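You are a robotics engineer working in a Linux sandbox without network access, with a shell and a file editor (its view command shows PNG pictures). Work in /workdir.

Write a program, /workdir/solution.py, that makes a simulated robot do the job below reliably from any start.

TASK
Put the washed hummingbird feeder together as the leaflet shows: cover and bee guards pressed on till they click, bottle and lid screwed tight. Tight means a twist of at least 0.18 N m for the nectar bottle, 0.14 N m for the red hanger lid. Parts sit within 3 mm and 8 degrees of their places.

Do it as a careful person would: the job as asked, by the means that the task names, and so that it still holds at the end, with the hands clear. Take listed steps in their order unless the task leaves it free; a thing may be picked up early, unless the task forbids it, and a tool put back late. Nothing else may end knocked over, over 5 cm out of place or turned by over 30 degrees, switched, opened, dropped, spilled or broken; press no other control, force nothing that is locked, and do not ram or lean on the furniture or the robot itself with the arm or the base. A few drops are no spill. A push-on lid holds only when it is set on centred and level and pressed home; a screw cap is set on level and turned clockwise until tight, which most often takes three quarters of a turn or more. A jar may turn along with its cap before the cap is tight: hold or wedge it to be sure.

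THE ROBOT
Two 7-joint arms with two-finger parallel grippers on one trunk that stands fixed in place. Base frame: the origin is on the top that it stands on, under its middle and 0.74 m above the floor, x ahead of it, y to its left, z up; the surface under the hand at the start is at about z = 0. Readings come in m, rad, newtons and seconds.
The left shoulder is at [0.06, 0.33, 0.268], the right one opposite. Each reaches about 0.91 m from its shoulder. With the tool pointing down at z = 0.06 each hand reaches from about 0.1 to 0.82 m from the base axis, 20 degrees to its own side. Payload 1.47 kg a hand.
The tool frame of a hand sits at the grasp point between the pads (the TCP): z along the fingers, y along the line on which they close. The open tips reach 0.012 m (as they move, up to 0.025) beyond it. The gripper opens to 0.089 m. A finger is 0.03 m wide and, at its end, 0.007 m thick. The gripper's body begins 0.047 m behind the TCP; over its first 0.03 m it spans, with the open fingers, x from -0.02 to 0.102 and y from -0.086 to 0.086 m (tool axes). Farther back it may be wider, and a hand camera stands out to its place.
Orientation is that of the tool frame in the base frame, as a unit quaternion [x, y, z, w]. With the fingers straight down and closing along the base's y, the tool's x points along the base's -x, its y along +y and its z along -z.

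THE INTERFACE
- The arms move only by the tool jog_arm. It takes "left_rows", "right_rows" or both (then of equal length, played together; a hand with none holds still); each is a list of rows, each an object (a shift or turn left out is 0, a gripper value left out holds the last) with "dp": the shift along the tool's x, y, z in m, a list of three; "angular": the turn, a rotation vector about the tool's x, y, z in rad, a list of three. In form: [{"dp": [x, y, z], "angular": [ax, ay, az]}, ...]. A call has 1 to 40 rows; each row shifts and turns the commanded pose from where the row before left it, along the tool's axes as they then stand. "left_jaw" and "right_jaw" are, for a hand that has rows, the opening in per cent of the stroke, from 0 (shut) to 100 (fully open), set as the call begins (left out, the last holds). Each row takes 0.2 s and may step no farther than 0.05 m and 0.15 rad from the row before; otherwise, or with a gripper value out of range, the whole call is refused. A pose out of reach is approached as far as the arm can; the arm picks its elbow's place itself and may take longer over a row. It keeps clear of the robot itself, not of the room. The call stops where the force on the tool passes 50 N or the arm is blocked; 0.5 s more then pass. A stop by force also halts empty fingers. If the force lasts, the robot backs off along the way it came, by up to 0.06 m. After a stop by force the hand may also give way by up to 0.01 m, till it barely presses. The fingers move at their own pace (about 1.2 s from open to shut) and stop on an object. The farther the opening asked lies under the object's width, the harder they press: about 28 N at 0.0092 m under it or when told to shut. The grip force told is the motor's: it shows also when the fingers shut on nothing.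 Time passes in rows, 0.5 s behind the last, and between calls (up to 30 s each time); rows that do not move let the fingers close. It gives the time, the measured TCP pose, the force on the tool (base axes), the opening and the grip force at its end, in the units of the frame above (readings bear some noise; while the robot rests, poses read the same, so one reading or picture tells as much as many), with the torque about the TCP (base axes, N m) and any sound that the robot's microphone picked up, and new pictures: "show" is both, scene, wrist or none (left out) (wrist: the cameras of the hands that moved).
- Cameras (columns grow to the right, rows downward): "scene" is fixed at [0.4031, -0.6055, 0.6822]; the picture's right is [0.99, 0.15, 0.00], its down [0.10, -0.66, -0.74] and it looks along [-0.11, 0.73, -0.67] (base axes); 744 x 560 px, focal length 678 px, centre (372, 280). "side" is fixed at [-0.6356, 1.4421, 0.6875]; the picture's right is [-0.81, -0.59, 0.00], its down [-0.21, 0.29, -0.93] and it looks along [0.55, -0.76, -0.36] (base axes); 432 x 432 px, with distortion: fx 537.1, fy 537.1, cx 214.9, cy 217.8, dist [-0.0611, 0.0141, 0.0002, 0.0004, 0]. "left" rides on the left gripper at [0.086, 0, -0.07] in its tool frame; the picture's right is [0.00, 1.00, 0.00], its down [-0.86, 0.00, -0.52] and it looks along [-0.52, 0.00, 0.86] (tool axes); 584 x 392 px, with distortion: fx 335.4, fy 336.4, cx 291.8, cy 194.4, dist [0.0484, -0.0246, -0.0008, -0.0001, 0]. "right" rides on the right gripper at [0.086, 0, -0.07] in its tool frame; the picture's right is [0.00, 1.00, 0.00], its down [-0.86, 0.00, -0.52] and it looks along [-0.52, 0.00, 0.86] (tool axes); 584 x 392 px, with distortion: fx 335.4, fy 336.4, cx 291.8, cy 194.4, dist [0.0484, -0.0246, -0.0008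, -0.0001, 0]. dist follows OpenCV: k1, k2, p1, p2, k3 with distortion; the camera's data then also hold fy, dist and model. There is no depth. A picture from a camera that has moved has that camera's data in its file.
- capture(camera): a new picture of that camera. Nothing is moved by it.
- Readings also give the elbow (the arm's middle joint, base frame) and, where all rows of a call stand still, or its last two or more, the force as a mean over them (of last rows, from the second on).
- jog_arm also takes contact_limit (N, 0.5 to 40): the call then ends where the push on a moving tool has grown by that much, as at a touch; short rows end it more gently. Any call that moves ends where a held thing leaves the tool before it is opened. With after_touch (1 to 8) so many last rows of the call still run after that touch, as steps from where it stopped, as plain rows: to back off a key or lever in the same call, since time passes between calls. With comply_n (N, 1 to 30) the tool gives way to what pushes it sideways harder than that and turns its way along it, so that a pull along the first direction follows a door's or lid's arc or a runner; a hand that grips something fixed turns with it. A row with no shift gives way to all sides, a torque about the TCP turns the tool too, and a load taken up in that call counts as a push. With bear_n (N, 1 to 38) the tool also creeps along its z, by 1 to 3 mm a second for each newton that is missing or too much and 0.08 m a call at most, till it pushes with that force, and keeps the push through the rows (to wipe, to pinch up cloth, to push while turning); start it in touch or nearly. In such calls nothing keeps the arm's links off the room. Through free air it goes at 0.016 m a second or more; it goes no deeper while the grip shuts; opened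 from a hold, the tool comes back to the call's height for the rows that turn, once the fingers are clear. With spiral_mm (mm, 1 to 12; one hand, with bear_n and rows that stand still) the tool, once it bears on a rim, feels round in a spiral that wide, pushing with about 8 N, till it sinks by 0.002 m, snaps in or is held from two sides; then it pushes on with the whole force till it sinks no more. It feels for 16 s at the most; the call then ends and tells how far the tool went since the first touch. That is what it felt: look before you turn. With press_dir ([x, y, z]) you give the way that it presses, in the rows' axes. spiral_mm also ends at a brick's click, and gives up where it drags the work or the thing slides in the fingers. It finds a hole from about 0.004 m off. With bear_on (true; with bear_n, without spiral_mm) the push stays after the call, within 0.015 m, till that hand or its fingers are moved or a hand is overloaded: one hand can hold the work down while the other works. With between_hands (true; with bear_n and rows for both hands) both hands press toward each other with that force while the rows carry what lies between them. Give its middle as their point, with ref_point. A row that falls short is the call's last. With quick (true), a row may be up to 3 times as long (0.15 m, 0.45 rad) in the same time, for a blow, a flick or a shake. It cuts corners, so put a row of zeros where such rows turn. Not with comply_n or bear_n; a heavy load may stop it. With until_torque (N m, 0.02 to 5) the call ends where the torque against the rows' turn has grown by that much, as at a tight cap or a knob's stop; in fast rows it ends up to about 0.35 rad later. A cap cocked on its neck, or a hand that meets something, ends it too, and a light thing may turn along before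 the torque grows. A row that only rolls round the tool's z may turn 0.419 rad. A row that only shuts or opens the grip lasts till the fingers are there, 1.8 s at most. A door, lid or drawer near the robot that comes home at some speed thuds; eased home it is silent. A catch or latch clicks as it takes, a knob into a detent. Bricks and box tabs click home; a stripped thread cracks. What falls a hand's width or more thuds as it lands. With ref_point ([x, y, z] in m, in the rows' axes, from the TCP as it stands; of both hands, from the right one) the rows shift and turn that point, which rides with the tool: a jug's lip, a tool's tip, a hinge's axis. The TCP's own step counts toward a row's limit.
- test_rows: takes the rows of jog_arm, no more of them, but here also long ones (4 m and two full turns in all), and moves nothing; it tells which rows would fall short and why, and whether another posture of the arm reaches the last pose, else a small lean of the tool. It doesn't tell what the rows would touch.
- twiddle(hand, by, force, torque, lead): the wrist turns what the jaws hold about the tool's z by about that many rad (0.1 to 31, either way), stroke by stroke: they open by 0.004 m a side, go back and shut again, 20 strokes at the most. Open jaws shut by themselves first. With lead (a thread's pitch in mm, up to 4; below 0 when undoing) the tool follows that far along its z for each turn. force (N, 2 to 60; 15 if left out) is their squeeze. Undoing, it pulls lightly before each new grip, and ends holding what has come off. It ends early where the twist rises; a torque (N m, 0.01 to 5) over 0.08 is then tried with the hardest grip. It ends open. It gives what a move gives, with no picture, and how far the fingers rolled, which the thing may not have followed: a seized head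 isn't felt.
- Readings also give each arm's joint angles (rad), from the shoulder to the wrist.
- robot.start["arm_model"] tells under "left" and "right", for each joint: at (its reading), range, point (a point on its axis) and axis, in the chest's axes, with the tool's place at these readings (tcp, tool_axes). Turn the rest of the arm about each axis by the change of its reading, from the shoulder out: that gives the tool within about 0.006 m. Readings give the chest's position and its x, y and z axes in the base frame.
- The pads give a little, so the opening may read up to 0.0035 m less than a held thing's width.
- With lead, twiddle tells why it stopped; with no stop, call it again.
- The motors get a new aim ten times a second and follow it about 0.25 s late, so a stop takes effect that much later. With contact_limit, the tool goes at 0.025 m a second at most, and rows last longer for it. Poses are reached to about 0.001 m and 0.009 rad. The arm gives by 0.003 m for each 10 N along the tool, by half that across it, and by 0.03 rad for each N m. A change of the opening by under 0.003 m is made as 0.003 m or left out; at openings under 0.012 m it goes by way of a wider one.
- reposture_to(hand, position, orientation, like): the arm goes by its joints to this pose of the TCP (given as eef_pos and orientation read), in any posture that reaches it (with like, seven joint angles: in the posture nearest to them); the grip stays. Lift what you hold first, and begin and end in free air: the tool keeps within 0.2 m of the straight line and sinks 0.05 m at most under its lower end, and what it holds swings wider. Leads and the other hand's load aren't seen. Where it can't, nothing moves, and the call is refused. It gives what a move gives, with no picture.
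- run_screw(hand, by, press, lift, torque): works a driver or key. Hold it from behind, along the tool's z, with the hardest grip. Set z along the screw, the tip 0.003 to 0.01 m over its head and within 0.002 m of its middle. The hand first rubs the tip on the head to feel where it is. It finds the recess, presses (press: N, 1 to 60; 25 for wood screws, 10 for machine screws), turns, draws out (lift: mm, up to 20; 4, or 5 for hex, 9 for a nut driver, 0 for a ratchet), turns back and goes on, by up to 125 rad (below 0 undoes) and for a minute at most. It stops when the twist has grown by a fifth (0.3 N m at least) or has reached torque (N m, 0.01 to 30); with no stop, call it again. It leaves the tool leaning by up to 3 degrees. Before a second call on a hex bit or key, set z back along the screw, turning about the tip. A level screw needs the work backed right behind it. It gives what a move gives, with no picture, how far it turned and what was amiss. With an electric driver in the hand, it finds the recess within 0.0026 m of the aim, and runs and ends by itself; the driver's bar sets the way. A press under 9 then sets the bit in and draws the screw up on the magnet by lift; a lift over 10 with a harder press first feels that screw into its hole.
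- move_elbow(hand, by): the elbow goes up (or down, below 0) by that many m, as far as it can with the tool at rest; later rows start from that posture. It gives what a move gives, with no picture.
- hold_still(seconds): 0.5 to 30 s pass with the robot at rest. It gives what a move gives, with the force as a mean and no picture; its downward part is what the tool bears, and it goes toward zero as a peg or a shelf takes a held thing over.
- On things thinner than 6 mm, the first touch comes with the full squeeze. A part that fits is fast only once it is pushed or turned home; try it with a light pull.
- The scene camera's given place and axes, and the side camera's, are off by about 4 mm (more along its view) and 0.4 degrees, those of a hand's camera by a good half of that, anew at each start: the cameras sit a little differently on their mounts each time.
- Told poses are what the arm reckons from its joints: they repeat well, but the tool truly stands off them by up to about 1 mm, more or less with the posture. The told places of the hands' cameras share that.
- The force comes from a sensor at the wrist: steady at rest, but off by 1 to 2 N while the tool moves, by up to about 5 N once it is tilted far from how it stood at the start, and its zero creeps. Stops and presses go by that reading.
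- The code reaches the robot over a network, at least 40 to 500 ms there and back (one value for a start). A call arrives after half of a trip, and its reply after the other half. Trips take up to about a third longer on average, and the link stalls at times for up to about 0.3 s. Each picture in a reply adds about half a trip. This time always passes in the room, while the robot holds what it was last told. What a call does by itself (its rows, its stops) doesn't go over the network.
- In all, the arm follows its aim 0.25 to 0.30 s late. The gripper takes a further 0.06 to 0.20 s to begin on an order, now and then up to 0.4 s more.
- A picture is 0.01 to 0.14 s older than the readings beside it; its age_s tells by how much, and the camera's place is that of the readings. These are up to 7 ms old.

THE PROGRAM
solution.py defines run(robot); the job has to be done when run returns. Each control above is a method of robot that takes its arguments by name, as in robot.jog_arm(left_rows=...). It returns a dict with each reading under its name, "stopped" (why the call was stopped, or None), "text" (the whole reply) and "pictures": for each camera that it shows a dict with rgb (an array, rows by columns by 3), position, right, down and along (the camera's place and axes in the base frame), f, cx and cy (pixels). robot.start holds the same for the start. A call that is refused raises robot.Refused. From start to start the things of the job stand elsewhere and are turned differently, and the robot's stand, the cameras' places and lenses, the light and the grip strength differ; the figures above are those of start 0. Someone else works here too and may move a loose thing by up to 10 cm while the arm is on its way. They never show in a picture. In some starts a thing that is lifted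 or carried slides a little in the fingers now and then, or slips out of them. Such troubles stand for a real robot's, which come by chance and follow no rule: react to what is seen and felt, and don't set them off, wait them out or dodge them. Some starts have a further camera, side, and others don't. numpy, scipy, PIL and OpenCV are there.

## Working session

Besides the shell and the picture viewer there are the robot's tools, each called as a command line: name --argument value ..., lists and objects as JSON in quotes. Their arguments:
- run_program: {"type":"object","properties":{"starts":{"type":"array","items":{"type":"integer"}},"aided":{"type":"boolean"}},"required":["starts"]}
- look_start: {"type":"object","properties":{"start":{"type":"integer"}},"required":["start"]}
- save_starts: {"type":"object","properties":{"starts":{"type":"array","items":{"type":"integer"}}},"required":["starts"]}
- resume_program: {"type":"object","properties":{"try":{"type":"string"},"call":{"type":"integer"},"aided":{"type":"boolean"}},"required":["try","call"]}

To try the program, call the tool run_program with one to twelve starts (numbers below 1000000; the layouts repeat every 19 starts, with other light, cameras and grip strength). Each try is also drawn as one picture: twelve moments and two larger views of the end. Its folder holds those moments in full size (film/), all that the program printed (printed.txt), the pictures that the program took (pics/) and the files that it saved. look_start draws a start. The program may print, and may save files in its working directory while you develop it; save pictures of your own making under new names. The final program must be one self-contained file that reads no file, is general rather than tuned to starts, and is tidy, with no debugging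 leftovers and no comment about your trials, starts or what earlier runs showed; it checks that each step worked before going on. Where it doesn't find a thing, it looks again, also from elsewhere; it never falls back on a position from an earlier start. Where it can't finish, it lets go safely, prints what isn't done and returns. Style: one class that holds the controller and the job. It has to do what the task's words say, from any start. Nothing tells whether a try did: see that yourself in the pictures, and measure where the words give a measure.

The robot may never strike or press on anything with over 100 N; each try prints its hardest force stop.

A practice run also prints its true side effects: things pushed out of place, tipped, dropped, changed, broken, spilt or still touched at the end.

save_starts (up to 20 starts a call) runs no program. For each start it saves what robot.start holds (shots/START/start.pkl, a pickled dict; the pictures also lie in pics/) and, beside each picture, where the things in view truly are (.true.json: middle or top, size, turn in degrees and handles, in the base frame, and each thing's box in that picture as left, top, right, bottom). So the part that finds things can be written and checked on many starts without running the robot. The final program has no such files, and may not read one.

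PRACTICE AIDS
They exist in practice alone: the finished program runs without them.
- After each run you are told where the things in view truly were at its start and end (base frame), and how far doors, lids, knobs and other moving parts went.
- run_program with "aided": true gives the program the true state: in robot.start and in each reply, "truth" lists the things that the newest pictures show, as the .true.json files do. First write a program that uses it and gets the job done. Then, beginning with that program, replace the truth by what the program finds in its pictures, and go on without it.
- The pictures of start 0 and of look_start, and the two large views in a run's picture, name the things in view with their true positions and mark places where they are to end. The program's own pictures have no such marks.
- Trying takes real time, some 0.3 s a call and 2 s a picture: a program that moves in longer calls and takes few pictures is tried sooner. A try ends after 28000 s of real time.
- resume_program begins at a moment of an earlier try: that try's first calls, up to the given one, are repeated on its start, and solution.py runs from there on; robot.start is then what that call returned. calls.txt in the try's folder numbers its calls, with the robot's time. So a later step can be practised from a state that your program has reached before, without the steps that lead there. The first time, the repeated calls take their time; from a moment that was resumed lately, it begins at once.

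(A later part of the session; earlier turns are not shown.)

View /workdir/pics/m1.png

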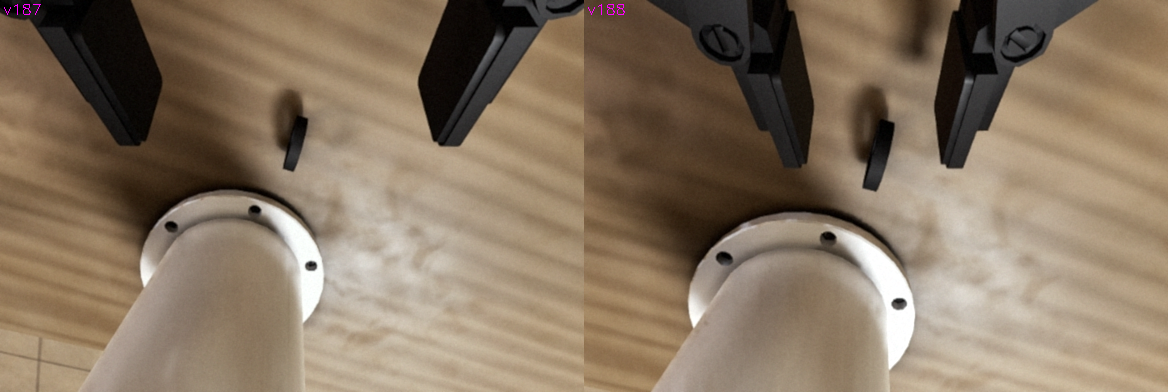

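```bash
cd /workdir && wc -l src/* && cat src/00_head*
```

```text
   287 src/00_head.py
   106 src/10_arm.py
    92 src/15_room.py
   198 src/20_move.py
   230 src/30_see.py
   310 src/40_find.py
   278 src/50_hold.py
   416 src/60_steps.py
     2 src/90_run.py
  1919 total
"""Puts the hummingbird feeder together as its leaflet shows.

Lengths are in metres, angles in radians. A pose is a pair (position, rotation
matrix). The origin of a part is the middle of its underside; that of the
bottle is the middle of its neck's mouth, with z along its axis.
"""
import re
from collections import Counter
from contextlib import suppress
from functools import lru_cache, partial
from itertools import count, islice, permutations, product
from types import SimpleNamespace

import cv2
import numpy as np
from scipy.ndimage import map_coordinates, maximum_filter
from scipy.spatial import Delaunay
from scipy.spatial.distance import cdist
from scipy.spatial.transform import Rotation

HANDS = ("left", "right")
UP = np.array([0.0, 0.0, 1.0])
STROKE = 0.0889
DEGREE = np.pi / 180
STROKE_TURN = 4.4


def other_hand(hand):
    return HANDS[hand == "left"]


def turn(vector):
    """The rotation matrix of a rotation vector."""
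    return Rotation.from_rotvec(np.array(vector, float)).as_matrix()


def turn_between(first, second):
    """The rotation vector, in base axes, that takes one rotation to another."""
    return Rotation.from_matrix(second @ first.T).as_rotvec()


def heading(yaw, tilt=0.0):
    """A tool with its camera toward yaw, pointing down or tilted toward yaw."""
    return turn(yaw * UP) @ np.diag([1.0, -1.0, -1.0]) @ turn([0, tilt, 0])


def level(angle):
    """The level unit vector at this azimuth."""
    return np.array([np.cos(angle), np.sin(angle), 0.0])


def azimuth(vector):
    return np.arctan2(vector[1], vector[0])


def wrapped(angle, period=2 * np.pi):
    return (angle + period / 2) % period - period / 2


def apart(first, second):
    """The distance of two points as seen from above."""
    return float(np.hypot(first[0] - second[0], first[1] - second[1]))


def placed(pose, points):
    return np.asarray(points) @ pose[1].T + pose[0]


def chained(first, second):
    return placed(first, second[0]), first[1] @ second[1]


def inverse(pose):
    return -pose[1].T @ pose[0], pose[1].T


def raised(pose, by, way=UP):
    return pose[0] + by * way, pose[1]


def stood_off(tool, by):
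    """A tool pose raised and, as far as it is tilted, drawn back."""
    return tool[0] + by * UP - 0.03 * tool[1][:, 2] * [1, 1, 0], tool[1]


def is_close(first, second, distance, angle):
    return (np.linalg.norm(first[0] - second[0]) < distance
            and np.linalg.norm(turn_between(first[1], second[1])) < angle)


def rings(*profile, about=(0, 0), points=48):
    """Points on level circles, each given as (radius, height) in millimetres."""
    angles = np.linspace(0, 2 * np.pi, points, endpoint=False)
    return 1e-3 * np.vstack([
        np.c_[about[0] + radius * np.cos(angles), about[1] + radius * np.sin(angles),
              np.full(points, height)]
        for radius, height in profile])


def grid(xs, ys, zs):
    return np.array(list(product(xs, ys, zs)), float)


def on_sheet(spots):
    """Spots of the leaflet's sheet, in millimetres, as points of the leaflet."""
    return 1e-3 * np.array(spots) @ np.array([(1, 0, 0), SHEET]) - [0, LEAFLET[1], 0]


def middle(pose, kind):
    return placed(pose, [0, 0, 0.065 if kind == "bottle" else 0.005])


@lru_cache(maxsize=None)
def bulk_points(kind):
    """Points on the edges of the cylinders that enclose a part."""
    return np.vstack([rings((1e3 * radius, 1e3 * low), (1e3 * radius, 1e3 * high), points=24)
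                      for radius, low, high in BULK[kind]])


def tipped(yaw, tilt):
    """The rotation of a part that has tipped over, so that its underside faces toward yaw."""
    return turn(yaw * UP) @ turn([0, -tilt, 0])


def resting(kind, spot, rotation):
    """The pose of a part that touches the table, turned so, with its middle over a spot."""
    position = spot - middle((0, rotation), kind)
    return np.r_[position[:2], -(bulk_points(kind) @ rotation[2]).min()], rotation


def settled(kind, pose):
    """The pose in which a part comes to rest when it is let go like this on the table."""
    axis = pose[1][:, 2]
    tilt = np.arccos(np.clip(axis[2], -1, 1))
    rest = min(RESTS.get(kind, (0,)), key=lambda rest: abs(rest * DEGREE - tilt)) * DEGREE
    return resting(kind, middle(pose, kind), turn((rest - tilt) * np.cross(UP, level(azimuth(axis)))) @ pose[1])


def is_toppled(kind, pose):
    return kind in RIGHTING and pose[1][2, 2] < 0.9


def grip_for(kind, pose, purpose):
    if kind == "seal" and purpose == "move" and is_toppled(kind, pose):
        return GRIPS["edge"]
    return GRIPS["hub" if kind == "flower" and pose[1][2, 2] < -0.9 else kind]


def tip_depth(gap):
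    """How far the finger tips reach beyond the TCP; the fingers swing on links."""
    return np.sqrt(0.055 ** 2 - (gap / 2 - 0.009) ** 2) - 0.0297


# The hand camera's nominal place in the tool frame.
MOUNT = (np.array([0.086, 0.0, -0.0704]), turn([0, -0.5434, 0]) @ turn(np.pi / 2 * UP))

# The edges of an open finger as its camera sees them, from the middle of the
# pad's lower edge: first end, second end, number of samples.
FINGER_EDGES = (
    ((0.015, 0.0025, -0.00115), (0.015, 0.0065, -0.00115), 6),
    ((0.015, 0.00797, -0.002), (0.015, 0.00797, -0.015), 10),
    ((0.012, 0.00095, 0.0), (-0.009, 0.00095, 0.0), 12),
    ((-0.015, 0.0006, -0.006), (-0.015, 0.0006, -0.028), 10))

# What each kind of part looks like: the mix of red, green and blue in which it outshines
# its ground, and what makes up its outline: convex solids, holes right through it, and rims
# with the side on which the part lies. Bores (radius, height, side) tell which way up it is.
RED, GREEN, YELLOW = (1, -1, 0), (-1, 1, 0), (0.3, 0.7, -1)
WHITE, BLACK, CLEAR, BLUISH = (0, 0.3, 0.7), (-1, 0, 0), (-0.7, 0, 1.1), (-1, 0, 1.1)
LOOKS = {
    "basin": dict(colour=CLEAR, contrast=4, solids=[rings((62, 0), (62, 3.5)), rings((56, 3.5), (56, 30))],
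                  rims=[(rings((56, 30)), 1), (rings((53, 30)), -1)]),
    "rim": dict(colour=CLEAR, contrast=4, rims=[(rings((56, 30)), 1), (rings((53, 30)), -1)]),
    "perch": dict(colour=GREEN, solids=[rings((60.5, 0), (60.5, 13.7))],
                  holes=[rings((57, 0)), rings((57, 13.7))],
                  rims=[(rings((85.2, 2.5)), 1), (rings((79.6, 2.5)), -1)]),
    "rail": dict(colour=GREEN, rims=[(rings((85.2, 6)), 1), (rings((79.6, 6)), -1)]),
    "cover": dict(colour=RED, solids=[rings((60.3, 0), (60.3, 11.7), (59, 13))]),
    "flower": dict(colour=WHITE, solids=[
        rings((9.3, 8.7), (9.3, 11), about=7.9 * level(k * 72 * DEGREE), points=24) for k in range(5)],
        bores=[(4.8, 11, 1), (4.3, 0, -1)]),
    "guard": dict(colour=YELLOW, solids=[rings((7.6, 0), (7.5, 9.5), (6.6, 11.5), (4, 14.3), points=24)],
                  bores=[(1.4, 14.3, 1), (4.3, 0.5, -1)]),
    "seal": dict(colour=BLACK, contrast=4.5, solids=[rings((15.5, 0), (15.5, 6))],
                 holes=[rings((10, 0)), rings((10, 6))]),
    "bottle": dict(colour=BLUISH, contrast=3, solids=[
        rings((15.5, 0), (15.5, 19)), rings((15.5, 19), (28, 35), (28, 102)), rings((25, 102), (25, 112))]),
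    "lid": dict(colour=RED, solids=[rings((29.1, 0), (29.1, 12), (28, 15), (8, 20))]),
}

# The perch's band and rail, cut into convex pieces.
PERCH_PIECES = [rings(*product(radii, heights), points=24).reshape(4, 24, 3)[:, [k - 1, k]].reshape(-1, 3)
                for radii, heights in (((57, 61), (0, 14)), ((79.5, 86), (-1, 5))) for k in range(24)]

# How each kind stands out on a map of the table: the radii between which it shows its
# colour and between which the table does, its height there, and the least excess.
# Larger kinds come first.
BLOBS = dict(
    cover=((0.022, 0.055), (0.068, 0.082), 0.013, 0.6), lid=((0, 0.025), (0.038, 0.052), 0.015, 0.7),
    perch=((0.056, 0.062), (0.03, 0.05), 0.008, 0.22), basin=((0, 0.055), (0.068, 0.085), 0.015, 0.14),
    bottle=((0, 0.026), (0.06, 0.075), 0.028, 0.25), flower=((0.005, 0.014), (0.022, 0.032), 0.01, 0.45),
    guard=((0, 0.006), (0.014, 0.022), 0.008, 0.35), seal=((0.01, 0.015), (0.02, 0.027), 0.004, 0.6))

# How many there are of each kind, and the cylinders that enclose one: radius,
# lower end, upper end.
COUNT = dict(basin=1, perch=1, cover=1, flower=4, guard=4, seal=1, bottle=1, lid=1)
BULK = dict(basin=[(0.062, 0, 0.004), (0.056, 0, 0.030)], perch=[(0.086, 0, 0.005), (0.061, 0, 0.014)],
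            cover=[(0.0605, 0, 0.013), (0.045, 0, 0.031)], flower=[(0.017, 0.0085, 0.011), (0.008, 0, 0.011)],
            guard=[(0.0076, 0, 0.0105), (0.005, 0, 0.0145)], seal=[(0.0155, 0, 0.006)],
            bottle=[(0.028, 0.022, 0.112), (0.0155, 0, 0.022)],
            lid=[(0.0295, 0, 0.015), (0.012, 0, 0.028), (0.001, 0, 0.037)])

# The tilts at which parts can rest on the table, the usual one first, and the turn
# that brings a toppled one to the next better of them; both in degrees.
RESTS = dict(flower=(0, 180), guard=(0, 180, 90, 140), seal=(0, 90), bottle=(90,), lid=(0, 143, 90))
RIGHTING = dict(flower=95, guard=66, seal=75, lid=90)

# How each kind is gripped: the height of the finger tips over its underside, the
# opening on the way to it, the opening asked for, the opening that then results,
# and how far over the grip the hand stays on its way there and back. A flower that
# lies on its face is gripped by its hub; a seal on its edge may be moved by its faces.
GRIPS = {kind: SimpleNamespace(tips=tips, open=wide, shut=shut, width=width, over=over)
         for kind, (tips, wide, shut, width, over) in dict(
             basin=(0.015, 0.022, 0, 0.0053, 0.09), perch=(0.007, 0.02, 0, 0.0053, 0.1),
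             cover=(0.015, 0.052, 0, 0.04, 0.07), flower=(0.002, 0.046, 0.026, 0.0304, 0.06),
             hub=(0.0037, 0.046, 0, 0.016, 0.06), edge=(0.008, 0.045, 0, 0.005, 0.06),
             guard=(0.0015, 0.03, 0, 0.015, 0.06), seal=(0.0015, 0.045, 0, 0.0155, 0.06),
             bottle=(0, 0.08, 0, 0.056, 0.08), lid=(0.002, 0.08, 0, 0.0586, 0.07)).items()}

# The grip on the cover's socket, above the flowers, and how far the feeder is tipped by it.
SOCKET = SimpleNamespace(tips=0.0457, open=0.05, width=0.04)
TIPPING = 54 * DEGREE

# How each kind is fitted. Its heights on the feeder: from where the feeder is looked
# at, where it may first touch, where the hand stops with it (give or take the play),
# and where it is when home. Then the opening that lets it go.
SEATS = {kind: SimpleNamespace(over=over, entry=entry, stop=stop, play=play, home=home, open=wide)
         for kind, (over, entry, stop, play, home, wide) in dict(
             perch=(0.065, 0.03, 0.0205, 0.0045, 0.0035, 0.014), cover=(0.09, 0.03, 0.023, 0.003, 0.022, 0.052),
             flower=(0.088, 0.053, 0.034, 0.003, 0.034, 0.039), guard=(0.088, 0.053, 0.0466, 0.002, 0.0454, 0.024),
             seal=(0.086, 0.0505, 0.048, 0.003, 0.035, 0.036), bottle=(0.072, 0.0515, 0.0473, 0.002, 0.04, 0.08),
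             lid=(0.187, 0.152, 0.1474, 0.002, 0.141, 0.08)).items()}

# The pushes, in rising order, under which a part is to click home.
PRESSES = dict(cover=(30, 38), guard=(18, 24, 30))

# How a part is screwed. The TCP's heights: for the strokes, where the palm meets the
# part once that is home, and for the tightening. Then the push that holds the feeder
# to the table meanwhile, and the twists that are reached.
SCREWS = dict(bottle=SimpleNamespace(stroke=0.14, palm=0.1055, firm=0.1055, push=30, twists=(0.3, 0.35)),
              lid=SimpleNamespace(stroke=0.1708, palm=0.1315, firm=0.165, push=16, twists=(0.2, 0.26)))

# Balls (x, y, z, radius) that enclose a finger, from the middle of its pad's lower
# edge, the rest of the hand, from the TCP, and the pole between the arms.
FINGER = np.vstack([
    np.c_[grid((-0.0115, -0.004, 0.004, 0.0115), (0.0035,), (-0.003, -0.009, -0.015)), [0.0045] * 12],
    np.c_[grid((-0.008, 0.008), (0.007,), (-0.026, -0.038)), [0.01] * 4],
    [(0, 0.016, -0.055, 0.018), (0, 0.02, -0.072, 0.022)]])
HAND = np.vstack([
    np.c_[grid((0,), (-0.02, 0.02), (-0.073,)), [0.028] * 2],
    np.c_[grid((0,), (-0.022, 0.022), (-0.1, -0.13)), [0.042] * 4],
    [(0, 0, -0.165, 0.05), (0, 0, -0.205, 0.052), (-0.053, 0, -0.11, 0.032),
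     (0.088, 0, -0.076, 0.026), (0.064, 0, -0.098, 0.018)]])
POLE = np.vstack([
    [(0, 0, 0.02, 0.055), (0, 0, 0.07, 0.055), (0.04, 0, 0.09, 0.035), (-0.06, 0, 0.1, 0.045)],
    np.linspace((0, 0, 0.12, 0.03), (-0.16, 0, 0.8, 0.03), 18)])

# The middles of the tops of the cover's four ports.
PORTS = rings((41, 31), points=4)

# The leaflet: half its width and depth, its height, and the way its sheet rises
# from its foot; then red and blank spots on the sheet (across, up; millimetres).
LEAFLET = np.array([0.21, 0.0965, 0.265])
SHEET = np.array([0, np.cos(62 * DEGREE), np.sin(62 * DEGREE)])
RED_SPOTS = ((50, 233), (150, 218), (-150, 130), (-75, 115), (-25, 113), (50, 120), (150, 120),
             (150, 157), (-101, 84), (-101, 35), (101, 48))
BLANK_SPOTS = ((-175, 30), (-175, 75), (-35, 30), (-35, 75), (30, 30), (175, 30), (175, 75),
               (10, 150), (100, 150), (175, 285))

# The work place on the table, as a map.
MAP_CORNER, MAP_SIZE = np.array([-0.15, -0.8]), np.array([1.2, 1.6])


class Setback(Exception):
    """A step did not work; it may be tried again."""
```

```bash
cd /workdir && cat src/50_hold*
```

```text
    # ------------------------------------------------------ taking and putting

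    def holder(self, part):
        return next((hand for hand in HANDS if self.held[hand] is part), None)

    def carried(self, part):
        """Where a part is now, be it in a hand or not."""
        hand = self.holder(part)
        return chained(self.tool(hand), part.in_hand) if hand else part.pose

    def builders(self, spot, spare=0.0):
        """The hands that can do all the work on a feeder at this spot, or that much off it."""
        def able(hand):
            out = azimuth(spot - self.shoulder(hand))
            return 0.26 + spare < apart(spot, self.shoulder(hand)) < 0.65 - spare and all(
                self.postures(hand, [(spot + aside * level(out) + height * UP, heading(out))])
                for aside, height in ((-0.041 - spare, 0.06), (0.041 + spare, 0.13), (spare, 0.24)))

        return [hand for hand in HANDS if able(hand)]

    @staticmethod
    def grasps(kind, pose, purpose):
        """Tool poses that grip a part, each with a cost, in order to "fit" it to the feeder,
        to "right" it where it has toppled, or just to "move" it from an awkward place."""
        grip, own, foot = grip_for(kind, pose, purpose), azimuth(pose[1][:, 0]), azimuth(-pose[1][:, 2])
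        if purpose == ("fit" if is_toppled(kind, pose) else "right"):
            return
        if kind == "bottle":
            fitting = purpose == "fit"
            ways = product((0,), (45, 38, 52), (0,)) if fitting else product((0, np.pi), (0, 20, 40, -20), (0, 15, -15))
            for about, tilt, roll in ways:
                rotation = turn(roll * DEGREE * level(foot)) @ heading(foot + about, tilt * DEGREE)
                position = placed(pose, [0, 0, 0.08 if fitting else 0.068]) - 0.008 * rotation[:, 2]
                yield (abs(tilt - 45 * fitting) + 2 * abs(roll)) / 50, (position, rotation)
            return
        first, step = dict(cover=(own + np.pi / 4, 90), flower=(own + np.pi / 2, 36)).get(
            kind, (0, 7.5 if purpose == "move" else 15))
        lying = is_toppled(kind, pose) and pose[1][2, 2] > -0.9
        if lying:
            first, step = foot, 360 if purpose == "right" else 180 if kind == "lid" else 15
        elif is_toppled(kind, pose):
            first, step = 0, 15
        tilts = dict(fit=(0,), right=(55,) if kind == "flower" else (55, 45), move=(0, 12, 22, 33, 45, 55))[purpose]
        aside = dict(perch=0.0577, basin=0.0545).get(kind, 0)
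        for yaw, tilt, side in product(first + np.arange(0, 360, step) * DEGREE, tilts, (1, -1) if aside else (1,)):
            rotation, tips = heading(yaw, tilt * DEGREE), [0, 0, tip_depth(grip.width + 0.006 * (kind == "seal"))]
            spot = middle(pose, kind) * [1, 1, 0] + side * aside * rotation[:, 1] + grip.tips * UP
            if kind == "lid" and is_toppled(kind, pose):
                spot, tips = middle(pose, kind), [0, 0, 0.008]
            elif tilt:
                tips[0] = -0.015
                spot -= 0.0024 / np.tan(2 * tilt * DEGREE) * level(yaw)
                spot[2] = 0.0005 if grip.tips < 0.003 else grip.tips
            yield abs(tilt - tilts[0]) / 50 + lying * abs(np.sin(2 * (yaw - foot))), (spot - rotation @ tips, rotation)

    def grasp_plans(self, part, hands, purpose, pose=None):
        """Plans for gripping a part. A grip that has been tried before ranks lower; where none was
        found before, the fingers may use up the margins that things are given. A small part in an
        awkward place is approached along the fingers, and any other from above."""
        pose = pose or part.pose
        grip, options = grip_for(part.kind, pose, purpose), []
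        for (cost, tool), hand in product(self.grasps(part.kind, pose, purpose), hands):
            cost += abs(apart(tool[0], self.shoulder(hand)) - 0.45) + 0.5 * apart(tool[0], self.tool(hand)[0])
            cost += 0.3 * sum(is_close(tool, tried, 0.01, 0.1) for tried in self.grips_tried)
            way = -tool[1][:, 2] if purpose == "move" and BULK[part.kind][0][0] < 0.02 else UP
            options.append((cost, hand, [stood_off(tool, grip.over), raised(tool, 0.02, way), tool]))
        return self.plans(options, grip.open, [part], -0.005 if part.awkward and purpose == "move" else 0.001)

    def measure(self, view, part):
        """Measure a loose part in a near picture."""
        self.notice(view)
        if part not in self.parts:
            raise Setback(f"the {part.kind} is no longer where it was")
        found = self.fit(view, part.kind, part.pose, 0.003)
        if found.quality < 0.35:
            self.forget(part)
            raise Setback(f"the {part.kind} does not show where it was")
        part.pose, part.blur = found.pose, self.blur(view, found.pose)
        if part.kind == "cover":
            marks = self.port_marks(view, part.pose)
            part.pose = marks.pose if marks else part.pose

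    def approach(self, part, hands, purpose):
        """Bring a hand over a part, till a look shows that it is well placed to grip it."""
        plan = self.choose(self.grasp_plans(part, hands, purpose))
        for _ in range(6):
            if plan is None:
                return None
            hand = plan.hand
            self.travel(plan)
            self.measure(self.open_look(hand, plan.poses[0]), part)
            plan = (self.choose(self.grasp_plans(part, [hand], purpose))
                    or self.choose(self.grasp_plans(part, hands, purpose)))
            if plan and plan.hand == hand and is_close(self.tool(hand), plan.poses[0], 0.018, 0.4):
                return plan
        raise Setback(f"the hand does not get lined up with the {part.kind}")

    def pick(self, part, hands, purpose):
        """Take a loose part and lift it; tell whether any of these hands has a grip on it."""
        plan = self.approach(part, hands, purpose)
        if plan is None:
            return False
        hand, grip = plan.hand, grip_for(part.kind, part.pose, purpose)
        hold = chained(inverse(part.pose), plan.poses[-1])
        self.jog(hand, plan.poses[0], gap=grip.open)
        way = (plan.poses[1][0] - plan.poses[2][0]) / 0.02
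        above = 0.055 if part.kind == "bottle" else BULK[part.kind][-1][2] + 0.012 / way[2]
        view = self.look(hand, raised(plan.poses[-1], above, way), step=0.015)
        found = self.fit(view, part.kind, part.pose, 0.003)
        if found.quality < 0.3 or apart(found.pose[0], part.pose[0]) > 0.004:
            raise Setback(f"the {part.kind} has moved")
        part.pose = found.pose
        tool = chained(part.pose, hold)
        self.grips_tried.append(tool)
        self.align(hand, raised(tool, above - 0.008, way))
        self.jog(hand, tool, step=0.004, still=2, contact_limit=6)
        if (self.tool(hand)[0] - tool[0]) @ way > 0.0025:
            raise Setback(f"the fingers do not get down to the {part.kind}")
        self.jog(hand, gap=grip.shut)
        view = self.look(hand)
        widest = max(grip.width + 0.003, 0.02 * is_toppled(part.kind, part.pose))
        if not grip.width - min(0.003, 0.5 * grip.width) < self.gap(hand) < widest:
            self.forget(part)
            raise Setback(f"the fingers did not get hold of the {part.kind}")
        part.in_hand = chained(inverse(view.tool), part.pose)
        if part.kind not in ("perch", "basin"):
            part.in_hand[0][1] = 0
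        found = self.fit(view, part.kind, chained(view.tool, part.in_hand), 0.002)
        if found.quality > 0.5 and part.kind != "seal":
            part.in_hand = chained(inverse(view.tool), found.pose)
        self.held[hand], part.grip, part.gripped = part, grip, view
        self.jog(hand, raised(tool, 0.02, way), step=0.01)
        if not self.check_hold(self.look(hand, stood_off(tool, grip.over), step=0.015), part) and purpose == "fit":
            raise Setback(f"the {part.kind} has slid in the fingers")
        return True

    def sighted_hold(self, view, part):
        """How a large part sits in the fingers: as it was known to, unless a picture clearly shows otherwise."""
        def fit(pose):
            return self.fit(own, part.kind, pose, 0.003, spread)

        own = SimpleNamespace(**{**vars(view), "camera": chained(inverse(view.tool), view.camera)})
        spread = [0.01, 0.0005, 0.01, 0.005, 0.15, 0.005] if part.kind == "bottle" else [0.003] * 3 + [0.05] * 3
        kept = self.fit(own, part.kind, part.in_hand, 0.001, [0.0001] * 3 + [0.001] * 3)
        best = near = fit(part.in_hand)
        for _ in range(3 * (part.kind == "bottle" or best.quality < 0.45)):
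            slides = [(shift, turn([0, angle, 0])) for shift in grid((-0.004, 0.004), (0,), (-0.004, 0.004))
                      for angle in (-0.09, 0.09)]
            best = max([best] + [fit(chained(slide, best.pose)) for slide in slides], key=lambda found: found.quality)
        for found in (near, best):
            if found.quality > kept.quality + 0.12:
                kept = found
        return kept

    def steadiness(self, view, part):
        """How well a held part's edges lie where they lay when it was gripped, less how well they do elsewhere."""
        def ridges(picture):
            slopes = np.linalg.norm(np.gradient(cv2.GaussianBlur(np.sqrt(picture.rgb), (0, 0), 1), axis=0), axis=2)
            slopes = slopes / (slopes + 0.3)
            return slopes - cv2.blur(slopes, (1, 13))

        own = SimpleNamespace(**{**vars(view), "hidden": 0 * view.hidden})
        self.hide(own, placed(self.carried(part), bulk_points(part.kind)))
        area, shifts = own.hidden > view.hidden, np.arange(-25, 26)
        before, now = ridges(part.gripped)[area], ridges(view)
        likeness = np.array([np.corrcoef(before, np.roll(now, shift, axis=0)[area])[0, 1] for shift in shifts])
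        return likeness[np.abs(shifts) < 3].max() - likeness[np.abs(shifts) > 3].max()

    def check_hold(self, view, part):
        """See how a part now sits in the fingers; tell whether that is known well enough to fit it."""
        part.load = self.load(view.hand)
        if part.kind not in ("perch", "basin", "bottle"):
            return abs(view.gap - part.gripped.gap) < 0.0018 and self.steadiness(view, part) > -0.05
        found = self.sighted_hold(view, part)
        if found.quality > 0.45:
            part.in_hand = found.pose
        return found.quality > 0.35

    def release(self, hand, gap):
        part, self.held[hand] = self.held[hand], None
        part.pose = chained(self.tool(hand), part.in_hand)
        self.jog(hand, gap=gap)

    def free_spots(self, part, radius):
        """Spots on the table, among the things on it, that have this much room round them."""
        spots = grid(np.arange(0.1, 0.8, 0.02), np.arange(-0.6, 0.6, 0.02), (0.004,))
        spots = spots[Delaunay(np.array(self.tabletop)[:, :2]).find_simplex(spots[:, :2]) >= 0]
        stand = cdist(spots[:, :2], self.stand[self.stand[:, 2] < 0.15, :2]).min(axis=1)
        room = np.min([self.from_parts(spots, [part]), self.from_leaflet(spots) - 0.04, stand - 0.13], axis=0)
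        if part.kind != "basin":
            room = np.minimum(room, np.linalg.norm(spots - self.feeder()[0], axis=1) - 0.09)
        return spots[room > radius] * [1, 1, 0]

    def over_spot(self, part, spot, rotation):
        """The tool pose in which a held part, turned so, or else the hand, is about to touch the table at a spot."""
        tool = chained(resting(part.kind, spot, rotation), inverse(part.in_hand))
        balls = self.hand_balls(tool, part.grip.width)
        return raised(tool, max(0, *(balls[:, 3] + 0.009 * (balls[:, 3] > 0.015) - balls[:, 2])))

    def put_down(self, part, spots, suits, righting=False):
        """Set a held part down as it lay, or else turned over, on the first of these spots that suits."""
        hand, grip, rotation = self.holder(part), part.grip, part.pose[1]
        if righting:
            rotation = turn(-RIGHTING[part.kind] * DEGREE * part.gripped.tool[1][:, 1]) @ rotation
        for spot in spots:
            # A part that ends up on its side is best taken again with its underside facing away from the arm.
            out, options = level(azimuth(spot - self.shoulder(hand))), []
            for turned in (turn(yaw * UP) @ rotation for yaw in np.arange(0, 360, 30) * DEGREE):
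                tool = self.over_spot(part, spot, turned)
                options.append((0.5 * turned[:, 2] @ out, hand, [raised(tool, grip.over), tool]))
            plan = self.choose(plan for plan in self.plans(options, grip.open, margin=0.008)
                               if suits(settled(part.kind, chained(plan.poses[-1], part.in_hand))))
            if plan:
                break
        else:
            raise Setback(f"there is no free spot for the {part.kind}")
        self.travel(plan)
        self.check_hold(self.look(hand, plan.poses[0]), part)
        self.jog(hand, raised(plan.poses[-1], 0.02), step=0.015)
        self.lower(hand, 0.024, 3)
        self.release(hand, grip.open)
        self.lift(hand, grip.over, step=0.015)
        part.pose, part.blur, self.missed[part.kind] = settled(part.kind, part.pose), 0.007, spot
        if righting:
            self.forget(part)

    def set_aside(self, part, righting=False):
        """Put a held part where it can be taken well for what comes next."""
        def cost(spot):
            reach = min(max(abs(apart(spot, self.shoulder(hand)) - 0.46), 0.13) for hand in hands)
            return apart(spot, here) + 3 * reach + 2 * max(0.28 - spot[0], 0)

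        def suits(pose):
            purpose = "right" if is_toppled(part.kind, pose) else "fit"
            return self.choose(islice(self.grasp_plans(part, hands, purpose, pose), 4))

        hands, here = self.builders(self.feeder()[0]) or HANDS, middle(self.carried(part), part.kind)
        radius = 0.06 if part.kind == "bottle" else 0.04 if righting else BULK[part.kind][0][0]
        spots = [spot for margin in (0.03, 0.012)
                 for spot in sorted(self.free_spots(part, radius + margin), key=cost)[:40]]
        self.put_down(part, spots, suits, righting)

    def find(self, kind):
        """The likeliest loose part of a kind. Any that is missing is looked for, on the feeder too."""
        def complete():
            return not self.lacks(kind)

        near = self.missed.get(kind, self.leaflet[0])
        for diagonal in (0, 1) if self.fitted("cover") else ():
            if self.search(complete, near, 0.3 if apart(near, self.seat()) < 0.2 else 2.0):
                break
            before = self.seat()
            self.shed(diagonal)
            near = (before + self.seat()) / 2
        self.search(complete, near)
        if not self.loose(kind):
            raise Setback(f"no {kind} is to be seen")
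        site = self.seat() if self.anchor() else self.leaflet[0]
        return max(self.loose(kind), key=lambda part: (
            min(part.trust, 0.8) - 0.1 * apart(part.pose[0], site) - part.awkward))

    def fetch(self, kind):
        """Take a part of this kind so that it can be fitted; it may first have to be righted or moved."""
        for _ in range(8):
            part = self.find(kind)
            if self.pick(part, self.builders(self.feeder()[0]) or HANDS, "fit"):
                return part
            if self.pick(part, HANDS, "right"):
                self.set_aside(part, righting=True)
            elif self.pick(part, HANDS, "move"):
                self.set_aside(part)
            else:
                part.awkward += 1
                self.missed[kind] = middle(part.pose, kind)
                self.inspect(part.pose[0])
                raise Setback(f"the {kind} is out of reach")
        raise Setback(f"there is no room to grip the {kind}")
```

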